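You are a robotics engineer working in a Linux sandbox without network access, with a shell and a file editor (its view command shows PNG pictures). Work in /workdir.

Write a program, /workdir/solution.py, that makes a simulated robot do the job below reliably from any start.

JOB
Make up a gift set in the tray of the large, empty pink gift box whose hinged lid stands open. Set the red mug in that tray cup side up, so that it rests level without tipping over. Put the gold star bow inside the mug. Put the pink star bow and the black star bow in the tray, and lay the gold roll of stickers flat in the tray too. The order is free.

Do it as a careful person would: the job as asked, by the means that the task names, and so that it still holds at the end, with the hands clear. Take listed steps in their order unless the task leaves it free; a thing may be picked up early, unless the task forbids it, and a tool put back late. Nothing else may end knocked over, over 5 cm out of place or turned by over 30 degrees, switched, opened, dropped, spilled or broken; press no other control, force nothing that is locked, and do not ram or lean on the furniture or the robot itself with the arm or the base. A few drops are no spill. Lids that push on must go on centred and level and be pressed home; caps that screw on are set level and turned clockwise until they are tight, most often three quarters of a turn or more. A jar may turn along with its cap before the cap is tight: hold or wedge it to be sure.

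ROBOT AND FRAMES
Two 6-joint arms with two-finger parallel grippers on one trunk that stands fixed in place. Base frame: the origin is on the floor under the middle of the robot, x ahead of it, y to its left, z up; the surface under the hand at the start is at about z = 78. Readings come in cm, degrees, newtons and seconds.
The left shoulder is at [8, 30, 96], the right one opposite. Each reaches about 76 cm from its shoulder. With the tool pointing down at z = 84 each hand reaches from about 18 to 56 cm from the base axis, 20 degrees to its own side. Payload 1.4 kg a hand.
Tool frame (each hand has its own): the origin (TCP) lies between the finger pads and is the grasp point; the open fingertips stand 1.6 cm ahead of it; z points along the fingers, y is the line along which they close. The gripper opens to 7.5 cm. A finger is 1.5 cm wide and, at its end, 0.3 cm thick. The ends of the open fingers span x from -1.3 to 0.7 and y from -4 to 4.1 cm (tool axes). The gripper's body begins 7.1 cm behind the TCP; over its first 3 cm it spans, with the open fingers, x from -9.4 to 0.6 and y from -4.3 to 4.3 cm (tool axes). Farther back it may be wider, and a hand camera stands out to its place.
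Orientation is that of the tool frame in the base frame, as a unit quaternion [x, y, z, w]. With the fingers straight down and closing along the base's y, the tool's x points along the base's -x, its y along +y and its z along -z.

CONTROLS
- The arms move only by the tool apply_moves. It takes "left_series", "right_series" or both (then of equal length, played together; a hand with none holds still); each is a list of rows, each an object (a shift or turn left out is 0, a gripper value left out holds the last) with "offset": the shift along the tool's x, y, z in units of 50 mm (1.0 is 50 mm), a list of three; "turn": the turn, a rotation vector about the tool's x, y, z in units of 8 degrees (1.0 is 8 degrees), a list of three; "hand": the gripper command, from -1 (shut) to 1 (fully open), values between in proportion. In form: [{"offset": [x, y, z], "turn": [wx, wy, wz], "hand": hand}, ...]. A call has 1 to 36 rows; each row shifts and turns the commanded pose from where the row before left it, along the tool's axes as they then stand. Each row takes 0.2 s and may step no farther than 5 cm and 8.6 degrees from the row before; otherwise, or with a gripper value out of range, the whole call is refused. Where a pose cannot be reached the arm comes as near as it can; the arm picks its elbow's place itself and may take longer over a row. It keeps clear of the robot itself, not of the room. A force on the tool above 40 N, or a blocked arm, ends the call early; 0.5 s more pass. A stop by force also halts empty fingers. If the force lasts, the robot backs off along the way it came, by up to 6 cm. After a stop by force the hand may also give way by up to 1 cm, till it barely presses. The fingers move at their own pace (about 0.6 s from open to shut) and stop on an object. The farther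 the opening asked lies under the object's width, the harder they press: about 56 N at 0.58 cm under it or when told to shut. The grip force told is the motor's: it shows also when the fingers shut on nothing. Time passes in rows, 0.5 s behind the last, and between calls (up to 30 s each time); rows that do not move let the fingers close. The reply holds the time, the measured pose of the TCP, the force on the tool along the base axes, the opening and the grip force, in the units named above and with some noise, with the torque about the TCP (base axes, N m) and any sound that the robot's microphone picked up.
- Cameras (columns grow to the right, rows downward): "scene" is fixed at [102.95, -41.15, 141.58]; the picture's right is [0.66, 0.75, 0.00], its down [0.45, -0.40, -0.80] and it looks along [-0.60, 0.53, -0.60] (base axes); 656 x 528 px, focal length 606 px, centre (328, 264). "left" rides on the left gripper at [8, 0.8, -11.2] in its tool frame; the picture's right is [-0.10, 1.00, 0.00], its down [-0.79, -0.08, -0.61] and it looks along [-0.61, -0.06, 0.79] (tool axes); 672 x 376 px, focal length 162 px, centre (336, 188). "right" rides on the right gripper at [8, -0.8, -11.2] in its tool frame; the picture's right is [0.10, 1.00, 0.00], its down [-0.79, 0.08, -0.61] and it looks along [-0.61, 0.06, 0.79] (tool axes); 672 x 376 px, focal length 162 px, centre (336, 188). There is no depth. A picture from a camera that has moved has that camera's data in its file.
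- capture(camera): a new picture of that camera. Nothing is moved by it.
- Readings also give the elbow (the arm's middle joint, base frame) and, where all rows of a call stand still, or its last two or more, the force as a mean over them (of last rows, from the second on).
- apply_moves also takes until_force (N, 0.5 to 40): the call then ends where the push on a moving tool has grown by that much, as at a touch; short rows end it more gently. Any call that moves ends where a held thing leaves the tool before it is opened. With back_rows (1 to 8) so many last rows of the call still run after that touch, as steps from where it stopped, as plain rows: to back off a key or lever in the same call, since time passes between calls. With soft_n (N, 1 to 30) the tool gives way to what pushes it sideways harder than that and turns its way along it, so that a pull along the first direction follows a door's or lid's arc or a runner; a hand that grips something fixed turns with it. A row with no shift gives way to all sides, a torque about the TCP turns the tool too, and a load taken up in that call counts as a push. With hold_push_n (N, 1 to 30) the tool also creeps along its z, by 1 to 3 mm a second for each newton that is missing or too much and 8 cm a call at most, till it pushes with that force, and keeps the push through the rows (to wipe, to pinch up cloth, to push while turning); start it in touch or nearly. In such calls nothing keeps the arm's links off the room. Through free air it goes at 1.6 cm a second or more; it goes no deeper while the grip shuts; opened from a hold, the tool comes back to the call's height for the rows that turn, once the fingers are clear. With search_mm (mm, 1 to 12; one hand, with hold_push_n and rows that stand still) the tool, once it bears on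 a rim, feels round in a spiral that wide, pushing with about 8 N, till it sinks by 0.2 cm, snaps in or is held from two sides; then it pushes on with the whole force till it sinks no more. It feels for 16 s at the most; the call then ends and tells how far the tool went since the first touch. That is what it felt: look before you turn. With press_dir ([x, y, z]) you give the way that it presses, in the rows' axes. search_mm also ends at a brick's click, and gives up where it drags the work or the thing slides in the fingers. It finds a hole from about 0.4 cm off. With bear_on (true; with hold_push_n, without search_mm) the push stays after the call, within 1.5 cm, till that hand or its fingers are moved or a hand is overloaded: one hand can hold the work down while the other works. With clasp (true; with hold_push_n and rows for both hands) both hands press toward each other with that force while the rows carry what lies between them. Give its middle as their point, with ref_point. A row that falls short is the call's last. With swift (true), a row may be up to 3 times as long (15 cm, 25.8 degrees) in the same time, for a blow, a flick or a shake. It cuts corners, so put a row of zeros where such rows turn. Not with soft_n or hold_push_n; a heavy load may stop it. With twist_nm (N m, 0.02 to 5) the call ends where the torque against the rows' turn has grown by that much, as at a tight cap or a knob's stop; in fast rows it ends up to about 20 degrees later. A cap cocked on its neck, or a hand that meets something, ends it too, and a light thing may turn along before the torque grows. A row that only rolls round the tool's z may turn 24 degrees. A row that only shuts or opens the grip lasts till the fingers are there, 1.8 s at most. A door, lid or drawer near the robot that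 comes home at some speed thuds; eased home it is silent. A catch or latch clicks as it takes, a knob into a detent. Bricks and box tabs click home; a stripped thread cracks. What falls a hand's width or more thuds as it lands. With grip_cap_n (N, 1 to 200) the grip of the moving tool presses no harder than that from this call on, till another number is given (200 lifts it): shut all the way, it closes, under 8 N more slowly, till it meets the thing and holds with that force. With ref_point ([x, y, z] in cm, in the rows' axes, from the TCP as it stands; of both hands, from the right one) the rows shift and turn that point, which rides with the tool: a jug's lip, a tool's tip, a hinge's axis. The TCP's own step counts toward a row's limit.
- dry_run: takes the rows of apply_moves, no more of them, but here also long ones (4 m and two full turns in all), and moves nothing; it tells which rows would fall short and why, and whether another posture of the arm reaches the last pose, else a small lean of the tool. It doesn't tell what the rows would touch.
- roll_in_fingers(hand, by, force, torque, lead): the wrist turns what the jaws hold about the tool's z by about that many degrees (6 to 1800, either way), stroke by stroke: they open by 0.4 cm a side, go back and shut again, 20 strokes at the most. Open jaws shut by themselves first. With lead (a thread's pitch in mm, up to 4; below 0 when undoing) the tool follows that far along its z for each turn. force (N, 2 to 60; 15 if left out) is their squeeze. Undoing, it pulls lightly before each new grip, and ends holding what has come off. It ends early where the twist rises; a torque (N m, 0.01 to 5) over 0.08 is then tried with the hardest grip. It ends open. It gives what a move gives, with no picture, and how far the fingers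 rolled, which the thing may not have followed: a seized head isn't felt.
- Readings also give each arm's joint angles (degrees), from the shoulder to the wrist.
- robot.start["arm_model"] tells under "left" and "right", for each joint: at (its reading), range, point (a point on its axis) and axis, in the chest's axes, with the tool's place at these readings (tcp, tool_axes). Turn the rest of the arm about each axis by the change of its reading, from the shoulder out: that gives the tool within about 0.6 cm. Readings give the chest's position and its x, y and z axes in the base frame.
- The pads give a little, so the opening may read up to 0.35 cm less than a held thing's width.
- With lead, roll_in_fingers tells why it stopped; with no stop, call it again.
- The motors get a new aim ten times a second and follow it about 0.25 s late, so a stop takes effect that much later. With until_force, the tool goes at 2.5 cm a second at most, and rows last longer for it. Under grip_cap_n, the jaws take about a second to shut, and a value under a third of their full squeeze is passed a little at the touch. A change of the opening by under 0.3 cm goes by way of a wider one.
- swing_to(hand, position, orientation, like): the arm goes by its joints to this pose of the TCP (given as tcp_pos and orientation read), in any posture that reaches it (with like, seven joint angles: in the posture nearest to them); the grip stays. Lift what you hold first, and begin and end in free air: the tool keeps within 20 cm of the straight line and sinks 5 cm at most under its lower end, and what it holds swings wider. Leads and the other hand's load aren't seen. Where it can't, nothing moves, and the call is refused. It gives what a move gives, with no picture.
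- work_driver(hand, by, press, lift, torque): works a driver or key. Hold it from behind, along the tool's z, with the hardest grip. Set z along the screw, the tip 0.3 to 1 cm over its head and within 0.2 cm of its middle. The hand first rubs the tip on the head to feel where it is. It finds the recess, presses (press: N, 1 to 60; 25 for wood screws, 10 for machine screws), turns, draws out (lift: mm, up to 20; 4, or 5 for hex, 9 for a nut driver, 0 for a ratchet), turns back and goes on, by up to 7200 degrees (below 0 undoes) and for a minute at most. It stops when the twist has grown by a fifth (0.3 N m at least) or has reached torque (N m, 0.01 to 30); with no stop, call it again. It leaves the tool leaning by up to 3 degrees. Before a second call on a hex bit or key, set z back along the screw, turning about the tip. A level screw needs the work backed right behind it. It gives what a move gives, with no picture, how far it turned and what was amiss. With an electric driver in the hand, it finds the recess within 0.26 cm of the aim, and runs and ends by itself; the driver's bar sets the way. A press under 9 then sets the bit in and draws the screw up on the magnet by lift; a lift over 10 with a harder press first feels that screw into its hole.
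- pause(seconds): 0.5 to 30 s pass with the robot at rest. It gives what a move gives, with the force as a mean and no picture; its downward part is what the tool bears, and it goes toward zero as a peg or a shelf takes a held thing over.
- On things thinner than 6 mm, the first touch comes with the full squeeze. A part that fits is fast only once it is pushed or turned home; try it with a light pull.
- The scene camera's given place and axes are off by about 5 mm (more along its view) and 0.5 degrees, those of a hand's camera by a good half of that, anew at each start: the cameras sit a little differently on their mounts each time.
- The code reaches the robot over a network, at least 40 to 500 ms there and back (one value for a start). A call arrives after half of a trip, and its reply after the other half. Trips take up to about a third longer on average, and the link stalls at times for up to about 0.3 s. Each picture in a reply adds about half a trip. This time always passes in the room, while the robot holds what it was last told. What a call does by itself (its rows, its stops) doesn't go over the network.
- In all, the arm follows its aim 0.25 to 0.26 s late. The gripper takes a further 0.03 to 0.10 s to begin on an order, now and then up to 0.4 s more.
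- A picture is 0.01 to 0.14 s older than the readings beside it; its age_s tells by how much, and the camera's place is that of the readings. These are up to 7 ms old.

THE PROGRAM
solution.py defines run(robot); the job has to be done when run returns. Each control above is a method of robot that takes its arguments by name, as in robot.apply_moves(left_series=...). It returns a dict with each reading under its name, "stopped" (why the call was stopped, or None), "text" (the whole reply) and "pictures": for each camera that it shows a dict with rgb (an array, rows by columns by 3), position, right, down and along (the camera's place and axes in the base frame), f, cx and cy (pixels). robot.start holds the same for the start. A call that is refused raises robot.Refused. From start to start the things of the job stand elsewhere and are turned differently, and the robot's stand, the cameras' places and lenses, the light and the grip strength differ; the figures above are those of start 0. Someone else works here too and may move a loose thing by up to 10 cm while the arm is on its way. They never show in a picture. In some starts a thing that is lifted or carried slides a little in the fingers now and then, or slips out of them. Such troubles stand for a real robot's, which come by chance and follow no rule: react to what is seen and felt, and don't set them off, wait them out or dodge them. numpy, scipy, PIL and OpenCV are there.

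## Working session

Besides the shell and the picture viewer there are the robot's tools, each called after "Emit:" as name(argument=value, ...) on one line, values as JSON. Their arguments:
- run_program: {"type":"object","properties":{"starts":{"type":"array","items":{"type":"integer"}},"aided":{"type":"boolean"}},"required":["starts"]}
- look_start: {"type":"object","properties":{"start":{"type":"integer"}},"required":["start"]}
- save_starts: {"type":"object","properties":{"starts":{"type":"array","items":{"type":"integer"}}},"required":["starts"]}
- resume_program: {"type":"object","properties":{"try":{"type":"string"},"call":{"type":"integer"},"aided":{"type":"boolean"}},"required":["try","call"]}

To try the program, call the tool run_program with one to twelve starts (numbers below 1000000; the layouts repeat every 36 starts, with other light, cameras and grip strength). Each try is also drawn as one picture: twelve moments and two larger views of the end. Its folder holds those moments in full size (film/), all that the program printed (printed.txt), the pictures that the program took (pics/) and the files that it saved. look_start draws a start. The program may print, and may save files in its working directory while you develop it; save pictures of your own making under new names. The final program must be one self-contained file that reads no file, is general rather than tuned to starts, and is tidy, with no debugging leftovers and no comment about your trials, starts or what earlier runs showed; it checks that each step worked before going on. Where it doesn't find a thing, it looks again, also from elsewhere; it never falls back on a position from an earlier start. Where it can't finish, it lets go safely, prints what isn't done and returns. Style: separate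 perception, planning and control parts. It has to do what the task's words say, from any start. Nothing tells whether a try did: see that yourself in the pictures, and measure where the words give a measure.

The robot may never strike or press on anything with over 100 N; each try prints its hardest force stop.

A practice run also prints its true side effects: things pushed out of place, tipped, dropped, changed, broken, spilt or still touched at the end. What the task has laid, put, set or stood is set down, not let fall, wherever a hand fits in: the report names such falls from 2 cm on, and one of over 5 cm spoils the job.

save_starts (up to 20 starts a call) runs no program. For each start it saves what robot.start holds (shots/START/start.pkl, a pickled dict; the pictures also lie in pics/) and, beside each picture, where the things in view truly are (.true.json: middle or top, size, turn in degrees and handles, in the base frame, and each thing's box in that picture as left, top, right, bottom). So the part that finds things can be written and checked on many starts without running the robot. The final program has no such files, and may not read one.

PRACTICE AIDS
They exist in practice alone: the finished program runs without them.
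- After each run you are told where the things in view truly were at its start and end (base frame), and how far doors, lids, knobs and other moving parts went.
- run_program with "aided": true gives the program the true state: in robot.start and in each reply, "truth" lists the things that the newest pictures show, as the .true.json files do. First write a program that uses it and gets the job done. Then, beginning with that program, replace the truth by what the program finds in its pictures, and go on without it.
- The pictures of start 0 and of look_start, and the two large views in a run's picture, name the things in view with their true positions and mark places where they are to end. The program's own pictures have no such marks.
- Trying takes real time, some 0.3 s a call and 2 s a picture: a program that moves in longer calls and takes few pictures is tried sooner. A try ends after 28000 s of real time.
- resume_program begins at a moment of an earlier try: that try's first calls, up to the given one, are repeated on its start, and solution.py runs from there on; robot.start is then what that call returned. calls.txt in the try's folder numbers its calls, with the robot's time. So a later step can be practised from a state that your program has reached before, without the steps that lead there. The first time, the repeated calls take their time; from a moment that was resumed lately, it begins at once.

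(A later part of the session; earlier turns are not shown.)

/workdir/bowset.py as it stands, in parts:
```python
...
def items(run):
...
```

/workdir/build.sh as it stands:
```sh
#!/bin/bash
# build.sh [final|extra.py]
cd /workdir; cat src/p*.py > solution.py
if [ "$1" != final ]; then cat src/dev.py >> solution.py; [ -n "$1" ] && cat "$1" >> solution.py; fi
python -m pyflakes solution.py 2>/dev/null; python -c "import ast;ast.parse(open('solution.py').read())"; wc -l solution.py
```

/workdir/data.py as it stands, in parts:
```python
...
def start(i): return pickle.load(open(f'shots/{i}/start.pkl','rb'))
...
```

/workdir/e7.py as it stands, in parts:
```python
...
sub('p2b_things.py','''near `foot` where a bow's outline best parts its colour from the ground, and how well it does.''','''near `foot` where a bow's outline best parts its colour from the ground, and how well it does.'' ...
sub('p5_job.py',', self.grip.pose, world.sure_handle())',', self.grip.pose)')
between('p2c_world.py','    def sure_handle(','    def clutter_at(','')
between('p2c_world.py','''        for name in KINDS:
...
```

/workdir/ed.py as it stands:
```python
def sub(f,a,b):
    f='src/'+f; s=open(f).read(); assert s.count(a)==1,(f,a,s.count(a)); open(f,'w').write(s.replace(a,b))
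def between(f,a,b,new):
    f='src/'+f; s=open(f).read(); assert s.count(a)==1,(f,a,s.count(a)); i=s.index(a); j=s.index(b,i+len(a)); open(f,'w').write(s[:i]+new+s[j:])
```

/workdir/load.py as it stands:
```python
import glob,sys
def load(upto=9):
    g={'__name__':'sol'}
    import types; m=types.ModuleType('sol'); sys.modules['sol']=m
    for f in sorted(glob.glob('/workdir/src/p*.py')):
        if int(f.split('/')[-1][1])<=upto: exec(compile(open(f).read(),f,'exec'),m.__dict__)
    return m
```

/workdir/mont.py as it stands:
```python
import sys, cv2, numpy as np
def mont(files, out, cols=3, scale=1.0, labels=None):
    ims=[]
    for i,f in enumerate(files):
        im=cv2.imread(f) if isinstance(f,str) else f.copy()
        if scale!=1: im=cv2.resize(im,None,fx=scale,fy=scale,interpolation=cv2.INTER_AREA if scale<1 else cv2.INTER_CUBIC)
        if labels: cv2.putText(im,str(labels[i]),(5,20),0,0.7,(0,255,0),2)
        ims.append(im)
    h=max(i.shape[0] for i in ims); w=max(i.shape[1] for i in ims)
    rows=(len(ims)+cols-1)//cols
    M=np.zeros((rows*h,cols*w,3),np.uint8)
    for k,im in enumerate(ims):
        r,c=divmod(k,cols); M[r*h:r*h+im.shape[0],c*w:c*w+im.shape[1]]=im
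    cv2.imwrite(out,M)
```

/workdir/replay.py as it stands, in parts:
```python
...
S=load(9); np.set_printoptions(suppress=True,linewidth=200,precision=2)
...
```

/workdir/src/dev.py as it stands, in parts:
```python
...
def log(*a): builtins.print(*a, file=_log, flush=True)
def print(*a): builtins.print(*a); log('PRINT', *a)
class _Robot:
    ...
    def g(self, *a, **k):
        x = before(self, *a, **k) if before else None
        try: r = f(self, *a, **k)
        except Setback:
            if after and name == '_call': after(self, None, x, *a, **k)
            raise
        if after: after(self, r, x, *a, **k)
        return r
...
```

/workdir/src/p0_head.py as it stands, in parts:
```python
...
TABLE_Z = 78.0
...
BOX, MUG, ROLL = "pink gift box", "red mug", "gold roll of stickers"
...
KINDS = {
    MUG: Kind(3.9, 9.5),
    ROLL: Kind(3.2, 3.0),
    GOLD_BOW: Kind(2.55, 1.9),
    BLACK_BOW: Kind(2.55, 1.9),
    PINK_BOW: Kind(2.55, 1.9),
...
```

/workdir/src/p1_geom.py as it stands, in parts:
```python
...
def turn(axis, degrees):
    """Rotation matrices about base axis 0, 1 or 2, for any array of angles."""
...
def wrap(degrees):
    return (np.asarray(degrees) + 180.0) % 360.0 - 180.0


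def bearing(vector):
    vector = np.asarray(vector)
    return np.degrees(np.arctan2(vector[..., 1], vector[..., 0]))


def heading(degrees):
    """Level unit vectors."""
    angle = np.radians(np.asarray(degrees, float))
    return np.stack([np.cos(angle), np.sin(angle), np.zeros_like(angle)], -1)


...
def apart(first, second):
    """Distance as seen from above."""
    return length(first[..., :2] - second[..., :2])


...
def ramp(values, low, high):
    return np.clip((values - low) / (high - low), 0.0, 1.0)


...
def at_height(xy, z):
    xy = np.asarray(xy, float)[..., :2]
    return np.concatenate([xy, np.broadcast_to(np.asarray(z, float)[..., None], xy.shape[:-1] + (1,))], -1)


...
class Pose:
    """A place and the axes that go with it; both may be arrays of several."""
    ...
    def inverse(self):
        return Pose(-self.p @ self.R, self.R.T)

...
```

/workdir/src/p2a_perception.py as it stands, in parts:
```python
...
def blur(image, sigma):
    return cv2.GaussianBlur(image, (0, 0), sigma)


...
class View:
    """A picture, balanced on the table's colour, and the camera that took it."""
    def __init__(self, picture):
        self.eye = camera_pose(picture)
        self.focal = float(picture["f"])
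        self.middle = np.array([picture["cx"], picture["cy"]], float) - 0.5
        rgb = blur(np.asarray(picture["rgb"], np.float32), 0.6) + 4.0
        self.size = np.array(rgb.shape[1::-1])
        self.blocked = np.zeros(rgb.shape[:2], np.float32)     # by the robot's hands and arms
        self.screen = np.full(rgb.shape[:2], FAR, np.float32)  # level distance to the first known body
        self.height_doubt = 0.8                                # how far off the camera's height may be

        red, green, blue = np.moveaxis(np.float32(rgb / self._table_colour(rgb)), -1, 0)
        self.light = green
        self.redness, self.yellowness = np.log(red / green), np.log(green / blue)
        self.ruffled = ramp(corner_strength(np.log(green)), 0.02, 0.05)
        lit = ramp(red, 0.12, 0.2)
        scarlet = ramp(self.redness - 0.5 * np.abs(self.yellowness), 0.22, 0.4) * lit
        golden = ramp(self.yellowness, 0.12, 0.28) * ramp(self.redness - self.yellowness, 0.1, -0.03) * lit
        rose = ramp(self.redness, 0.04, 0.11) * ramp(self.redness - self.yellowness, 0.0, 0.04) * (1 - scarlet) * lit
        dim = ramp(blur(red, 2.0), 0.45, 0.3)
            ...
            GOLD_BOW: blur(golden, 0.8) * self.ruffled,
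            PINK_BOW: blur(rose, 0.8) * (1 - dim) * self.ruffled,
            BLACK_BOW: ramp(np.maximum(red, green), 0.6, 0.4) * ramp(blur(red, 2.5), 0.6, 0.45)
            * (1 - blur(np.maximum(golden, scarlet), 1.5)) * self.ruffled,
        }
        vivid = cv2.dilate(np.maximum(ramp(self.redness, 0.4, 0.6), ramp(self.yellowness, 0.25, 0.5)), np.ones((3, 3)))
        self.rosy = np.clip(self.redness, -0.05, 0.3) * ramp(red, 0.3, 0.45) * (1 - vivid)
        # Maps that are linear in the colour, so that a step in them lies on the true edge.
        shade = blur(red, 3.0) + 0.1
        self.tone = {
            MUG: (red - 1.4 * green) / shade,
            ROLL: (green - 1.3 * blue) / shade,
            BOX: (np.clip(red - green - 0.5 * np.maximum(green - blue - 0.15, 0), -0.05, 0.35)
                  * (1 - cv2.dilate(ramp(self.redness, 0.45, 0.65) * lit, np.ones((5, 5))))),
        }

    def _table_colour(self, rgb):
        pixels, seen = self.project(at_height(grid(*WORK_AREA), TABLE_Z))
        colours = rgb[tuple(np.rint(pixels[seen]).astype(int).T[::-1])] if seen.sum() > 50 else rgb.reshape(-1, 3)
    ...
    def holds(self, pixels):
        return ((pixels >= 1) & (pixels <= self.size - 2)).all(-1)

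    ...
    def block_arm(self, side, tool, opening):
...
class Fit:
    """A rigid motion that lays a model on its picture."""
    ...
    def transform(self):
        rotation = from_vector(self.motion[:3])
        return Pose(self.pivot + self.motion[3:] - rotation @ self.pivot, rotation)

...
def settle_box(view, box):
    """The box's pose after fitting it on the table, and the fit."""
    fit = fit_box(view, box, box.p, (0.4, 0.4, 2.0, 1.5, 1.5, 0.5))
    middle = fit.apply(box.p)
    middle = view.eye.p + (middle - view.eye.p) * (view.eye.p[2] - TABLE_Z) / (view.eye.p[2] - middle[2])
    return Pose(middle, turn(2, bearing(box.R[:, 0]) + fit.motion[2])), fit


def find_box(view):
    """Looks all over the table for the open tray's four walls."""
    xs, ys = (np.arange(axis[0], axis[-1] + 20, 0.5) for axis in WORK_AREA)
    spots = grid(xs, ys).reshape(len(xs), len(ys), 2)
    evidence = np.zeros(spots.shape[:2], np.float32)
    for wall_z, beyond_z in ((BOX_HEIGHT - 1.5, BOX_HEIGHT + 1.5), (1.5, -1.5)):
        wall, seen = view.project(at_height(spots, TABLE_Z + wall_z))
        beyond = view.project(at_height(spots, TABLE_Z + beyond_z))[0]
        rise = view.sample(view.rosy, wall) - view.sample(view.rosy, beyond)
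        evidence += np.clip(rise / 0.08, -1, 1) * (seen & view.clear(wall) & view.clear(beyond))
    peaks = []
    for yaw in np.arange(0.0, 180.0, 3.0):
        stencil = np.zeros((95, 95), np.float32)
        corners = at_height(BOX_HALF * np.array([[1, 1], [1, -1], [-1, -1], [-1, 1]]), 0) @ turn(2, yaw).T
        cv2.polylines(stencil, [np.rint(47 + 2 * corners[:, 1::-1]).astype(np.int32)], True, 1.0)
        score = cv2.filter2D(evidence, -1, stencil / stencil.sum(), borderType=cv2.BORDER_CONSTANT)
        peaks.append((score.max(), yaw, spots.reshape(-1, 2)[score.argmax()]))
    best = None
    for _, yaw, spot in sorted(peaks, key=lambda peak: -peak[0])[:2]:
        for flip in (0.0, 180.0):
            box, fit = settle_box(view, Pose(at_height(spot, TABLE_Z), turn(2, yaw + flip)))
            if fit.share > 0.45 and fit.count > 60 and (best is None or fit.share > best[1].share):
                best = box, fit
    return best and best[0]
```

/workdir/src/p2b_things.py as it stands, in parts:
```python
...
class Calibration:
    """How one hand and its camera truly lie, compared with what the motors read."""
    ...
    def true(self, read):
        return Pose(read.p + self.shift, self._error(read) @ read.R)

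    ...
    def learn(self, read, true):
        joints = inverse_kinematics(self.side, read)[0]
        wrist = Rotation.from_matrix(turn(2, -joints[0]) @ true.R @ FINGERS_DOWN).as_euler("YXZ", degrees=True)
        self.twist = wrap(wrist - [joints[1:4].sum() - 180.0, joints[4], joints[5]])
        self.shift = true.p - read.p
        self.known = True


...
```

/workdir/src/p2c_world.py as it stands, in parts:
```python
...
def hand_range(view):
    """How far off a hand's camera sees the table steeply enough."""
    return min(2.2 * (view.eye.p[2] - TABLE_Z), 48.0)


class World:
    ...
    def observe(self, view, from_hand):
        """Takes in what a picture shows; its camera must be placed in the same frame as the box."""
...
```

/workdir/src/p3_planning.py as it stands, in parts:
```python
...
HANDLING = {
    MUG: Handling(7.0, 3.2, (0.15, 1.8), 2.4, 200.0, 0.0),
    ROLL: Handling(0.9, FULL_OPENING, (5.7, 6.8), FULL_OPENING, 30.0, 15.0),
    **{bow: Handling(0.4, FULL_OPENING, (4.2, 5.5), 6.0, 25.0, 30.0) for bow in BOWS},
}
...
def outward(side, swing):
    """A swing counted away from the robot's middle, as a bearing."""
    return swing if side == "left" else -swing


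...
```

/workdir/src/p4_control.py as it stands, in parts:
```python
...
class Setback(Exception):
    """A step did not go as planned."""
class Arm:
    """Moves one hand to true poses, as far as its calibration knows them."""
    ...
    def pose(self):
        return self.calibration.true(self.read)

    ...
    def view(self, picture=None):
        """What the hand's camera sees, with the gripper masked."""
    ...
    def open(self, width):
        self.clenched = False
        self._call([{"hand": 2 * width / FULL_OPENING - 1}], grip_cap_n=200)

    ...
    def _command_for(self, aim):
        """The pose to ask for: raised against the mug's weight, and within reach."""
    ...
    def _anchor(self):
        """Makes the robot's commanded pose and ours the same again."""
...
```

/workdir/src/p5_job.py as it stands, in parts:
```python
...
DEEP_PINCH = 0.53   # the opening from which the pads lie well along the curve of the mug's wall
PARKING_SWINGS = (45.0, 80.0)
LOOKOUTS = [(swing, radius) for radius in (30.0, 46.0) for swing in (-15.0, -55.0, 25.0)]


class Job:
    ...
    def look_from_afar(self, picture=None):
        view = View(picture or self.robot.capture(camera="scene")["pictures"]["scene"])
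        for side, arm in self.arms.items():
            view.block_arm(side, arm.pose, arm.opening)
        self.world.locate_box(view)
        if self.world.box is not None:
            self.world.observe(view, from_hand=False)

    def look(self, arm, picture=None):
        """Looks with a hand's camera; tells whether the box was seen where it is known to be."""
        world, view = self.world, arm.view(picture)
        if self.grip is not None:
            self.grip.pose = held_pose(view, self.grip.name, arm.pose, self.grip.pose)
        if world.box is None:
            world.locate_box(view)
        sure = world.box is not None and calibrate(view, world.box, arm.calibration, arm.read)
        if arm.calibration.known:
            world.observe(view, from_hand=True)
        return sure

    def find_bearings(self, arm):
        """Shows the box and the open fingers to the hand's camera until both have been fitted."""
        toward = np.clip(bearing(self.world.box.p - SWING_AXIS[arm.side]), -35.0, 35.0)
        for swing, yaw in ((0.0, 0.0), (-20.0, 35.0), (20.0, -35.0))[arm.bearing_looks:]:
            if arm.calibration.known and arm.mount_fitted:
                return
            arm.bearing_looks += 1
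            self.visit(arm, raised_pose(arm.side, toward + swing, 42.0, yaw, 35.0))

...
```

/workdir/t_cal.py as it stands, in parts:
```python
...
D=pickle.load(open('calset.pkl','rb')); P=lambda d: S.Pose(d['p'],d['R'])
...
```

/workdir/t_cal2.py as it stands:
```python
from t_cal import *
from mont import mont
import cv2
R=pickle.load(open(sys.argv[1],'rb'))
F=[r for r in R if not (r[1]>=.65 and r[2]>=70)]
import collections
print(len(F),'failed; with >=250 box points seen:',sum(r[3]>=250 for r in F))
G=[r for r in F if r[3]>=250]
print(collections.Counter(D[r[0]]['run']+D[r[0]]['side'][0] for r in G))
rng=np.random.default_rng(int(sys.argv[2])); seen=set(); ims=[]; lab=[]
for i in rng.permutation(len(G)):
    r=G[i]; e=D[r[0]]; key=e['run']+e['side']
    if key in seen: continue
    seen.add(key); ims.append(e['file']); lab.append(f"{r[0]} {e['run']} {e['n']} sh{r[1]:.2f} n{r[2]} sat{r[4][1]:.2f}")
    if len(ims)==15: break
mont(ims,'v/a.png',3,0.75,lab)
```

```bash
cd /workdir && cat > t_start.py <<'E'
# offline: the start's perception on all saved starts
from replay import *
import multiprocessing as mp, os
starts=sorted(int(s) for s in os.listdir('shots') if s.isdigit())
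if len(sys.argv)>2: starts=list(map(int,sys.argv[2].split(',')))
def truth(layout):
    T={}; bows=[]
    for s in os.listdir('shots'):
        if s.isdigit() and int(s)%36==layout:
            for f in glob.glob(f'shots/{s}/pics/*.true.json'):
                t=json.load(open(f)); t=t if isinstance(t,list) else t.get('things',t)
                for x in t:
                    if x['name']=='star bow':
                        if not any(np.hypot(*(np.array(x['centre'][:2])-b[:2]))<1 for b in bows): bows.append(np.array(x['centre']))
                    else: T[x['name']]=x
    return T,bows
def one(s):
    class R: start=pickle.load(open(f'shots/{s}/start.pkl','rb'))
    job=S.Job(R); P=R.start['pictures']; W=job.world
    job.look_from_afar(P['scene']); afar=dict(W.things)
    ok=[job.look(a,P[side]) for side,a in job.arms.items()]
    T,bows=truth(s%36); b=T.get('large magnetic gift box'); o=dict(s=s,ok=ok,mount=[a.mount_fitted for a in job.arms.values()],twist=[a.calibration.twist for a in job.arms.values()])
    o['table']=[S.View(P[c])._table_colour(np.float32(P[c]['rgb'])).round() for c in ('scene','left','right')]
    o['box']=None; X=S.Pose(np.zeros(3),np.eye(3))
    if W.box is not None and b:
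        tb=S.Pose(S.at_height(np.array(b['centre']),78.0),S.turn(2,b['yaw']+90)); X=W.box@tb.inverse()
        o['box']=np.r_[(W.box.p-tb.p)[:2],S.wrap(S.bearing(W.box.R[:,0])-b['yaw']-90)]
    err={}
    for n in S.KINDS:
        if n not in W.things: err[n]=None; continue
        if n==S.MUG: c=[np.array(T['mug']['centre'])-1.9*S.heading(T['mug']['yaw'])] if 'mug' in T else []
        elif n==S.ROLL: c=[np.array(T['seal sticker roll']['centre'])] if 'seal sticker roll' in T else []
        else: c=bows
        err[n]=min([float(S.apart(X.outward(x),W.things[n].p)) for x in c] or [-1])
    o['err']=err; o['pos']={n:p.p for n,p in W.things.items()}
    return o
if __name__=='__main__':
    with mp.Pool(2) as p: R=p.map(one,starts,chunksize=2)
    pickle.dump(R,open(sys.argv[1],'wb'))
E
cat > t_start2.py <<'E'
import pickle,sys,numpy as np
np.set_printoptions(suppress=True,linewidth=200,precision=1)
R=pickle.load(open(sys.argv[1],'rb'))
print('box missing',[r['s'] for r in R if r['box'] is None],'box off',[(r['s'],r['box']) for r in R if r['box'] is not None and (abs(r['box'][:2]).max()>2.2 or abs(r['box'][2])>1.5)])
print('mount fails',[(r['s'],r['mount']) for r in R if not all(r['mount'])])
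print('calibrated',np.mean([r['ok'] for r in R],0), 'big twist',[(r['s'],t) for r in R for t in r['twist'] if abs(t).max()>8])
for n in R[0]['err']:
    print(n,'missing',[r['s'] for r in R if r['err'][n] is None],'off',[(r['s'],round(r['err'][n],1)) for r in R if (r['err'][n] or 0)>2.0], 'median %.2f'%np.median([r['err'][n] for r in R if r['err'][n] is not None]))
T=np.array([r['table'] for r in R]).max(-1); S=np.array([r['s'] for r in R])
for k,c in enumerate(('scene','left','right')):
    o=np.argsort(T[:,k]); print(c,'darkest',list(zip(S[o[:5]].tolist(),T[o[:5],k].tolist())),'brightest',list(zip(S[o[-9:]].tolist(),T[o[-9:],k].tolist())))
E
export OMP_NUM_THREADS=1 OPENBLAS_NUM_THREADS=1; time python t_start.py st0.pkl; python t_start2.py st0.pkl
```

```text
box missing [28, 100, 136, 172] box off [(143, array([ -0.2,  -0. , 179.9])), (150, array([0.5, 2.5, 0.1])), (159, array([1.3, 2.6, 0.3]))]
mount fails [(4, [False, True]), (9, [True, False]), (10, [True, False]), (15, [True, False]), (19, [False, True]), (28, [True, False]), (32, [True, False]), (100, [True, False]), (104, [True, False]), (112, [False, True]), (117, [True, False]), (118, [True, False]), (123, [True, False]), (127, [False, True]), (136, [True, False]), (140, [True, False]), (148, [False, True]), (153, [True, False]), (154, [True, False]), (159, [True, False]), (163, [False, True]), (172, [True, False]), (176, [True, False]), (184, [False, True]), (189, [True, False]), (190, [True, False]), (195, [True, False]), (199, [False, True])]
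calibrated [0.9 0.7] big twist []
red mug missing [6, 29, 101, 103, 108, 127, 131, 137, 139, 167, 176, 177] off [(143, 80.1)] median 0.35
gold roll of stickers missing [116, 122, 142, 180, 188] off [(100, 2.0), (143, 72.9)] median 0.31
gold star bow missing [105, 129, 165, 187] off [(143, 96.9)] median 0.22
black star bow missing [8, 114, 133, 137, 145, 152, 173] off [(100, 2.1), (143, 84.6), (188, 30.9)] median 0.39
pink star bow missing [143] off [] median 0.29
scene darkest [(142, 122.0), (106, 127.0), (194, 129.0), (16, 130.0), (22, 132.0)] brightest [(11, 189.0), (184, 191.0), (179, 191.0), (14, 192.0), (10, 194.0), (173, 194.0), (127, 194.0), (143, 199.0), (186, 211.0)]
left darkest [(106, 109.0), (109, 117.0), (15, 127.0), (103, 129.0), (188, 132.0)] brightest [(102, 193.0), (136, 203.0), (105, 203.0), (25, 204.0), (170, 204.0), (143, 205.0), (184, 207.0), (146, 208.0), (28, 222.0)]
right darkest [(16, 113.0), (186, 130.0), (116, 133.0), (182, 137.0), (32, 141.0)] brightest [(115, 196.0), (199, 197.0), (184, 202.0), (150, 210.0), (127, 210.0), (14, 218.0), (147, 227.0), (8, 228.0), (130, 233.0)]/workdir/src/p2a_perception.py:75: RuntimeWarning: divide by zero encountered in divide
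  cast = np.log(colours[:, 0] / colours[:, 1])
/workdir/src/p2a_perception.py:75: RuntimeWarning: invalid value encountered in divide
  cast = np.log(colours[:, 0] / colours[:, 1])
/workdir/src/p2a_perception.py:75: RuntimeWarning: divide by zero encountered in log
  cast = np.log(colours[:, 0] / colours[:, 1])
/workdir/src/p2a_perception.py:75: RuntimeWarning: divide by zero encountered in log
  cast = np.log(colours[:, 0] / colours[:, 1])
/workdir/src/p2a_perception.py:75: RuntimeWarning: invalid value encountered in divide
  cast = np.log(colours[:, 0] / colours[:, 1])
/workdir/src/p2a_perception.py:75: RuntimeWarning: divide by zero encountered in divide
  cast = np.log(colours[:, 0] / colours[:, 1])

real	4m31.287s
user	8m19.670s
sys	0m16.472s
```

```bash
cd /workdir && python - <<'E'
from mont import mont
mont([f'shots/{s}/pics/000_{c}.png' for s,c in ((143,'scene'),(186,'scene'),(188,'scene'),(130,'right'),(147,'right'),(106,'left'))],'v/a.png',3,0.8,[143,186,188,130,147,106])
E
```

```text
(no output)
```

View /workdir/v/a.png

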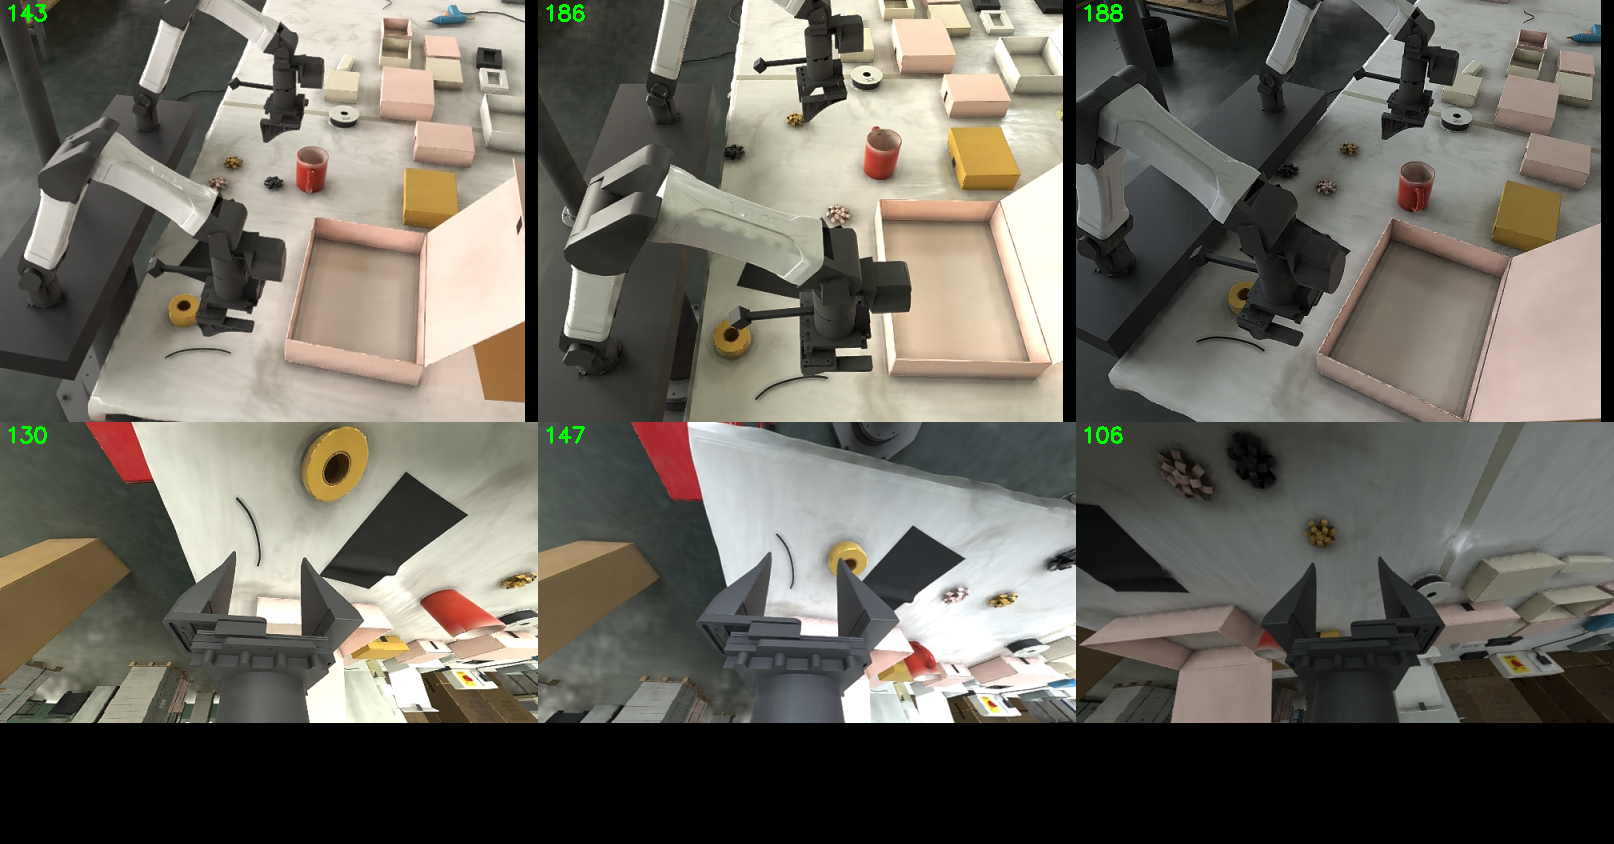

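```bash
cd /workdir && cp -r src src_bak5 && python - <<'E'
from ed import *
sub('src/p2a_perception.py','''        shade = blur(red, 3.0) + 0.1
        self.tone = {
            MUG: (red - 1.4 * green) / shade,
            ROLL: (green - 1.3 * blue) / shade,
            BOX: (np.clip(red - green - 0.5 * np.maximum(green - blue - 0.15, 0), -0.05, 0.35)
                  * (1 - cv2.dilate(ramp(self.redness, 0.45, 0.65) * lit, np.ones((5, 5))))),
        }
''','''        shade = blur(red, 3.0) + 0.1
        burnt = ramp(rgb[..., 0], 244.0, 256.0)   # in a bright picture the box loses its colour
        pink = np.clip(red - green - 0.5 * np.maximum(green - blue - 0.15, 0), -0.05, 0.35)
        self.tone = {
            MUG: (red - 1.4 * green) / shade,
            ROLL: (green - 1.3 * blue) / shade,
            BOX: (np.maximum(pink, 0.22 * burnt - 0.05)
                  * (1 - cv2.dilate(ramp(self.redness, 0.45, 0.65) * lit, np.ones((5, 5))))),
        }
''')
E
cat > t_cal3.py <<'E'
from t_cal import *
import collections
for f in sys.argv[1:]:
    R=pickle.load(open(f,'rb')); G=collections.defaultdict(list)
    for k,share,count,seen,sat,motion,spread in R:
        e=D[k]; a,b=e['after'],e['before']; cal=S.Calibration(e['side'],P(a['mount']),b['twist'].copy(),b['shift'].copy(),b['known']); read=P(a['read']); tool=cal.true(read)
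        ok=share>=.65 and count>=70
        if ok: cal.learn(read,S.Fit(tool.p,motion).transform().inverse()@tool)
        G[e['run'],e['side']].append((ok,np.r_[cal.twist,cal.shift]))
    dev=[]; o=[]
    for key,L in G.items():
        X=np.array([x for ok,x in L if ok])
        if len(X)>=4: dev.append(X-np.median(X,0))
        if key[0][4:] in ('start81','start14','start8') : o.append(f"{key[0]}{key[1][0]} {len(X)}/{len(L)} sd{X.std(0).round(1) if len(X) else ''}")
    dev=np.vstack(dev); print(f,sum(ok for L in G.values() for ok,_ in L),'rms',np.sqrt((dev**2).mean(0)),'max',abs(dev).max(0)); print('  ',*o,sep='\n   ')
E
export OMP_NUM_THREADS=1 OPENBLAS_NUM_THREADS=1; python t_cal.py cal1.pkl; python t_cal3.py cal0.pkl cal1.pkl
```

```text
927 1164
cal0.pkl 927 rms [0.34 0.35 0.24 0.25 0.34 0.29] max [2.29 2.11 1.85 1.76 1.66 1.87]
  
   017_start14l 3/13 sd[0.8 0.4 1.1 0.1 0.2 0.2]
   017_start14r 15/19 sd[0.3 0.4 0.3 0.1 0.4 0.3]
   020_start81l 9/18 sd[0.3 0.3 0.3 0.2 0.6 0.7]
   020_start81r 5/41 sd[0.4 0.2 0.2 0.3 0.1 0.3]
cal1.pkl 927 rms [0.34 0.35 0.24 0.25 0.34 0.29] max [2.29 2.11 1.85 1.76 1.66 1.87]
  
   017_start14l 3/13 sd[0.8 0.4 1.1 0.1 0.2 0.2]
   017_start14r 15/19 sd[0.3 0.4 0.3 0.1 0.4 0.3]
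   020_start81l 9/18 sd[0.3 0.3 0.3 0.2 0.6 0.7]
   020_start81r 5/41 sd[0.4 0.2 0.2 0.3 0.1 0.3]Traceback (most recent call last):
  File "<stdin>", line 2, in <module>
  File "/workdir/ed.py", line 2, in sub
    f='src/'+f; s=open(f).read(); assert s.count(a)==1,(f,a,s.count(a)); open(f,'w').write(s.replace(a,b))
                  ~~~~^^^
FileNotFoundError: [Errno 2] No such file or directory: 'src/src/p2a_perception.py'
```

```bash
cd /workdir && python - <<'E'
from ed import *
sub('p2a_perception.py','''        shade = blur(red, 3.0) + 0.1
        self.tone = {
            MUG: (red - 1.4 * green) / shade,
            ROLL: (green - 1.3 * blue) / shade,
            BOX: (np.clip(red - green - 0.5 * np.maximum(green - blue - 0.15, 0), -0.05, 0.35)
                  * (1 - cv2.dilate(ramp(self.redness, 0.45, 0.65) * lit, np.ones((5, 5))))),
        }
''','''        shade = blur(red, 3.0) + 0.1
        burnt = ramp(rgb[..., 0], 244.0, 256.0)   # in a bright picture the box loses its colour
        pink = np.clip(red - green - 0.5 * np.maximum(green - blue - 0.15, 0), -0.05, 0.35)
        self.tone = {
            MUG: (red - 1.4 * green) / shade,
            ROLL: (green - 1.3 * blue) / shade,
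            BOX: (np.maximum(pink, 0.22 * burnt - 0.05)
                  * (1 - cv2.dilate(ramp(self.redness, 0.45, 0.65) * lit, np.ones((5, 5))))),
        }
''')
E
export OMP_NUM_THREADS=1 OPENBLAS_NUM_THREADS=1; python t_cal.py cal1.pkl; python t_cal3.py cal1.pkl; python t_cal2.py cal1.pkl 1
```

```text
974 1164
cal1.pkl 974 rms [0.37 0.36 0.25 0.26 0.34 0.31] max [2.05 1.61 1.66 1.76 1.67 1.87]
  
   017_start14l 10/13 sd[0.6 0.3 0.6 0.2 0.4 0.3]
   017_start14r 16/19 sd[0.5 0.5 0.3 0.1 0.3 0.4]
   020_start81l 17/18 sd[0.6 0.4 0.4 0.4 0.5 0.6]
   020_start81r 35/41 sd[0.4 0.4 0.3 0.3 0.4 0.4]
190 failed; with >=250 box points seen: 36
Counter({'016_start3l': 5, '016_start21l': 4, '017_start14l': 3, '017_start30r': 3, '017_start3l': 2, '018_start54l': 2, '019_start63r': 2, '020_start81r': 2, '016_start19r': 1, '016_start4l': 1, '017_start14r': 1, '017_start16l': 1, '017_start21l': 1, '017_start4l': 1, '018_start41l': 1, '018_start42r': 1, '018_start49r': 1, '019_start59l': 1, '019_start60l': 1, '019_start60r': 1, '019_start61r': 1})
```

```bash
cd /workdir && cat > t_flip.py <<'E'
from replay import *
import multiprocessing as mp, os
starts=sorted(int(s) for s in os.listdir('shots') if s.isdigit())
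def one(s):
    class R: start=pickle.load(open(f'shots/{s}/start.pkl','rb'))
    job=S.Job(R); view=S.View(R.start['pictures']['scene'])
    for side,arm in job.arms.items(): view.block_arm(side,arm.pose,arm.opening)
    L=[]; sb=S.settle_box
    def spy(v,b):
        r=sb(v,b); L.append((float(S.bearing(r[0].R[:,0])),r[1].share,r[1].count,r[0].p)); return r
    S.settle_box=spy; b=S.find_box(view); S.settle_box=sb
    return s,L,b and float(S.bearing(b.R[:,0]))
if __name__=='__main__':
    with mp.Pool(2) as p: R=p.map(one,starts,chunksize=2)
    pickle.dump(R,open('flip.pkl','wb'))
    rows=[]
    for s,L,b in R:
        good=max([l for l in L if abs(l[0])<80],key=lambda l:l[1]); bad=max([l for l in L if abs(l[0])>=80],key=lambda l:l[2])
        rows.append((s,good[1],good[2],bad[1],bad[2]))
    X=np.array(rows); print('chosen wrong',[s for s,L,b in R if b is None or abs(b)>80])
    print('lowest good share',X[np.argsort(X[:,1])[:6]]); print('least share gap',X[np.argsort(X[:,1]-X[:,3])[:6]]); print('least count gap',X[np.argsort(X[:,2]-X[:,4])[:6]])
E
export OMP_NUM_THREADS=1 OPENBLAS_NUM_THREADS=1; time python t_flip.py
```

```text
chosen wrong []
lowest good share [[160.     0.74 231.     0.6  171.  ]
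 [ 10.     0.78 238.     0.42 149.  ]
 [181.     0.84 308.     0.64 210.  ]
 [ 14.     0.84 201.     0.55 151.  ]
 [120.     0.84 325.     0.67 215.  ]
 [180.     0.85 210.     0.59 165.  ]]
least share gap [[163.     0.93 227.     0.84 150.  ]
 [160.     0.74 231.     0.6  171.  ]
 [ 25.     0.85 265.     0.68 184.  ]
 [143.     0.88 275.     0.71 226.  ]
 [186.     0.89 181.     0.72 195.  ]
 [ 23.     0.92 252.     0.75 214.  ]]
least count gap [[132.     0.97 249.     0.65 268.  ]
 [186.     0.89 181.     0.72 195.  ]
 [ 11.     0.94 198.     0.72 199.  ]
 [  6.     0.99 257.     0.73 247.  ]
 [109.     0.96 244.     0.72 229.  ]
 [169.     0.91 185.     0.62 170.  ]]
real	2m4.147s
user	3m43.185s
sys	0m11.132s
```

```bash
cd /workdir && python - <<'E'
from ed import *
sub('p2a_perception.py','''    best = None
    for _, yaw, spot in sorted(peaks, key=lambda peak: -peak[0])[:2]:
        for flip in (0.0, 180.0):
            box, fit = settle_box(view, Pose(at_height(spot, TABLE_Z), turn(2, yaw + flip)))
            if fit.share > 0.45 and fit.count > 60 and (best is None or fit.share > best[1].share):
                best = box, fit
    return best and best[0]
''','''    best, best_merit = None, 0.0
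    for _, yaw, spot in sorted(peaks, key=lambda peak: -peak[0])[:2]:
        for flip in (0.0, 180.0):
            box, fit = settle_box(view, Pose(at_height(spot, TABLE_Z), turn(2, yaw + flip)))
            merit = fit.share + 0.1 * box.R[:, 0] @ heading(bearing(box.p))   # the lid is likelier on the far side
            if fit.share > 0.45 and fit.count > 60 and merit > best_merit:
                best, best_merit = box, merit
    return best
''')
sub('p2a_perception.py','''        self.height_doubt = 0.8                                # how far off the camera's height may be
''','''        self.height_doubt = 0.8                                # how far off the camera's height may be
        self.reach = 48.0                                      # within which a hand's camera places things well
''')
sub('p2c_world.py','return min(2.2 * (view.eye.p[2] - TABLE_Z), 48.0)','return min(2.2 * (view.eye.p[2] - TABLE_Z), view.reach)')
sub('p5_job.py','''        if arm.calibration.known:
            world.observe(view, from_hand=True)
        return sure
''','''        if arm.calibration.known:
            world.observe(view, from_hand=True)
        elif world.box is not None and arm.bearing_looks == len(BEARING_LOOKS):
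            view.height_doubt, view.reach = 1.5, 21.0
            world.observe(view, from_hand=True)
        return sure
''')
sub('p5_job.py','''        for swing, yaw in ((0.0, 0.0), (-20.0, 35.0), (20.0, -35.0))[arm.bearing_looks:]:''','''        for swing, yaw in BEARING_LOOKS[arm.bearing_looks:]:''')
sub('p5_job.py','''PARKING_SWINGS = (45.0, 80.0)
''','''PARKING_SWINGS = (45.0, 80.0)
BEARING_LOOKS = ((0.0, 0.0), (-20.0, 35.0), (20.0, -35.0))   # swing from the box's bearing, yaw
''')
sub('p5_job.py','''        """Looks with a hand's camera; tells whether the box was seen where it is known to be."""''','''        """Looks with a hand's camera; tells whether the box was seen where it is known to be.

        A hand that could not be calibrated on the box is only trusted about what lies right before it.
        """''')
E
cat > x_nocal.py <<'E'

def calibrate(view, box, calibration, read): return False
E
./build.sh x_nocal.py
```

```text
2142 solution.py
```

Emit:
run_program(starts=[81,63], aided=true)

```text
start 81: the program ran to its end; ended at 707 s after 479 calls; force stops 0; side effects: none; picture: runs/026_start81/film.png
truly, at the start (base frame, cm): mug middle [68.2, 11.4, 82.7], turned -12.0 degrees; pink large magnetic gift box tray top [77.0, -24.0, 78.2], turned -92.0 degrees; star bow middle [48.2, 26.7, 78.9], turned -3.0 degrees; star bow middle [47.2, 1.4, 78.9], turned 101.0 degrees; star bow middle [35.8, 20.6, 78.9], turned 178.0 degrees; seal sticker roll middle [49.4, -32.3, 79.5], turned -128.0 degrees; cord offcut middle [46.9, -42.0, 78.2]; black rag middle [47.4, -18.0, 78.2]; ribbon spool middle [68.0, 44.0, 79.4], turned -164.0 degrees; large magnetic gift box middle [77.0, -24.0, 81.5], turned -92.0 degrees; sliding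 gift box middle [66.0, 60.0, 80.2], turned -180.0 degrees
truly, at the end (base frame, cm): mug middle [68.2, 11.6, 82.7], turned -16.0 degrees; pink large magnetic gift box tray top [76.6, -23.9, 78.2], turned -92.0 degrees; star bow middle [65.9, 12.7, 81.1], turned 84.0 degrees; star bow middle [73.4, -21.3, 79.2], turned 76.0 degrees; star bow middle [68.9, -24.2, 79.2], turned 118.0 degrees; seal sticker roll middle [71.4, -13.9, 79.8], turned -129.0 degrees; cord offcut middle [46.9, -42.0, 78.2]; sliding gift box middle [66.0, 60.0, 80.2], turned -180.0 degrees; ribbon spool middle [68.0, 44.0, 79.4], turned -164.0 degrees; smoothing block middle [66.0, 77.0, 79.1], turned -100.0 degrees; black rag middle [47.4, -18.0, 78.2]
truly, parts that move: gold magnetic gift box ribbon tab turns from -150 (shut) to 150 (open) degrees: 0 at the start, 0 to 0 on the way, 0 at the end; pink sliding gift box ribbon tab turns from -150 (shut) to 150 (open) degrees: -0 at the start, -0 to -0 on the way, -0 at the end; pink magnetic gift box ribbon tab turns from -150 (shut) to 150 (open) degrees: 0 at the start, 0 to 0 on the way, 0 at the end; gold magnetic gift box lid turns from 0 (shut) to 125 (open) degrees: -0 at the start, -0 to -0 on the way, -0 at the end; pink sliding gift box drawer slides from 0 (shut) to 100 (open) mm: -0 at the start, -0 to -0 on the way, -0 at the end; pink large magnetic gift box lid turns from 0 (shut) to 125 (open) degrees: 125 at the start, 125 to 125 on the way, 125 at the end; pink large magnetic gift box ribbon tab turns from -150 (shut) to 150 (open) degrees: -125.4 at the start, -125.4 to -125.4 on the way, -125.4 at the end; pink magnetic gift box lid turns from 0 (shut) to 125 (open) degrees: -0 at the start, -0 to -0 on the way, -0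 at the end
Setback: the fingers did not get the pink star bow
Setback: the red mug needs another grasp
Setback: the red mug needs another grasp
Setback: the red mug needs another grasp
Setback: the red mug needs another grasp
Setback: the red mug needs another grasp
Not done: red mug

start 63: the program ran to its end; ended at 267 s after 215 calls; force stops 0; side effects: none; picture: runs/026_start63/film.png
truly, at the start (base frame, cm): mug middle [63.1, 16.8, 82.7], turned -9.0 degrees; pink large magnetic gift box tray top [72.0, -9.0, 78.2], turned -92.0 degrees; star bow middle [42.7, 32.9, 78.9], turned -54.0 degrees; star bow middle [50.2, 9.8, 78.9], turned 168.0 degrees; star bow middle [31.7, 31.6, 78.9], turned 38.0 degrees; seal sticker roll middle [47.4, -22.0, 79.5], turned -180.0 degrees; cord offcut middle [41.9, -27.0, 78.2]; black rag middle [42.4, -3.0, 78.2]; ribbon spool middle [63.0, 59.0, 79.4], turned -164.0 degrees; large magnetic gift box middle [72.0, -9.0, 81.5], turned -92.0 degrees; gold magnetic gift box ribbon tab middle [80.8, 25.0, 79.3], turned to 0.0 degrees (shut -150.0, open 150.0)
truly, at the end (base frame, cm): mug middle [68.4, 1.7, 83.0], turned -20.0 degrees; pink large magnetic gift box tray top [72.0, -9.0, 78.2], turned -92.0 degrees; star bow middle [66.2, 2.6, 81.4], turned -114.0 degrees; star bow middle [69.9, -20.3, 79.2], turned 111.0 degrees; star bow middle [65.2, -13.1, 79.2], turned -26.0 degrees; seal sticker roll middle [68.7, -8.4, 79.8], turned -175.0 degrees; cord offcut middle [41.9, -27.0, 78.2]; ribbon spool middle [63.0, 59.0, 79.4], turned -164.0 degrees; sliding gift box middle [61.0, 75.0, 80.2], turned -180.0 degrees
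truly, parts that move: gold magnetic gift box ribbon tab turns from -150 (shut) to 150 (open) degrees: 0 at the start, 0 to 0 on the way, 0 at the end; gold magnetic gift box lid turns from 0 (shut) to 125 (open) degrees: -0 at the start, -0 to -0 on the way, -0 at the end; pink sliding gift box ribbon tab turns from -150 (shut) to 150 (open) degrees: -0 at the start, -0 to -0 on the way, -0 at the end; pink large magnetic gift box lid turns from 0 (shut) to 125 (open) degrees: 125 at the start, 125 to 125 on the way, 125 at the end; pink sliding gift box drawer slides from 0 (shut) to 100 (open) mm: -0 at the start, -0 to -0 on the way, -0 at the end; pink large magnetic gift box ribbon tab turns from -150 (shut) to 150 (open) degrees: -124.6 at the start, -124.8 to -124.6 on the way, -124.8 at the end
The gift set is made up.
```

```bash
cd /workdir && cat > x_slip.py <<'E'

# experiment: each thing slips once, at a phase that depends on the start
_slipped = {}; _job = {}
_init = Job.__init__
def _init2(job, robot):
    _init(job, robot); _job['j'] = job; _job['seed'] = int(robot.start['pictures']['scene']['rgb'][::37, ::41].sum()) % 3
Job.__init__ = _init2
_call0 = Arm._call
def _call1(arm, rows, **k):
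    job = _job['j']; g = job.grip
    if g is not None and g.side == arm.side and arm.clenched and 'offset' in rows[0] and not _slipped.get(g.name):
        phase = (list(KINDS).index(g.name) + _job['seed']) % 3
        _job[g.name] = _job.get(g.name, 0) + 1
        if (phase == 0 and _job[g.name] == 1) or (phase == 1 and _job[g.name] == 2) or (phase == 2 and _job[g.name] >= 3 and len(rows) >= 4):
            _slipped[g.name] = True
            _call0(arm, rows[:max(1, (2 * len(rows)) // 3)])
            log('PRINT INJECT', g.name, phase, arm.pose.p)
            _call0(arm, [{'hand': 2 * min(arm.opening + 1.0, 7.5) / 7.5 - 1}, {}, {}, {}])
            _call0(arm, [{'hand': -1.0}], grip_cap_n=HANDLING[g.name].force); _call0(arm, [{}] * 4)
            arm.bears_mug &= arm.holds(MUG)
            arm.aim, arm.command, arm.adrift = arm.read, arm._command_for(arm.read), True
            arm._anchor()
            raise Setback('injected slip of ' + g.name)
    return _call0(arm, rows, **k)
Arm._call = _call1
E
./build.sh x_slip.py
```

```text
2165 solution.py
```

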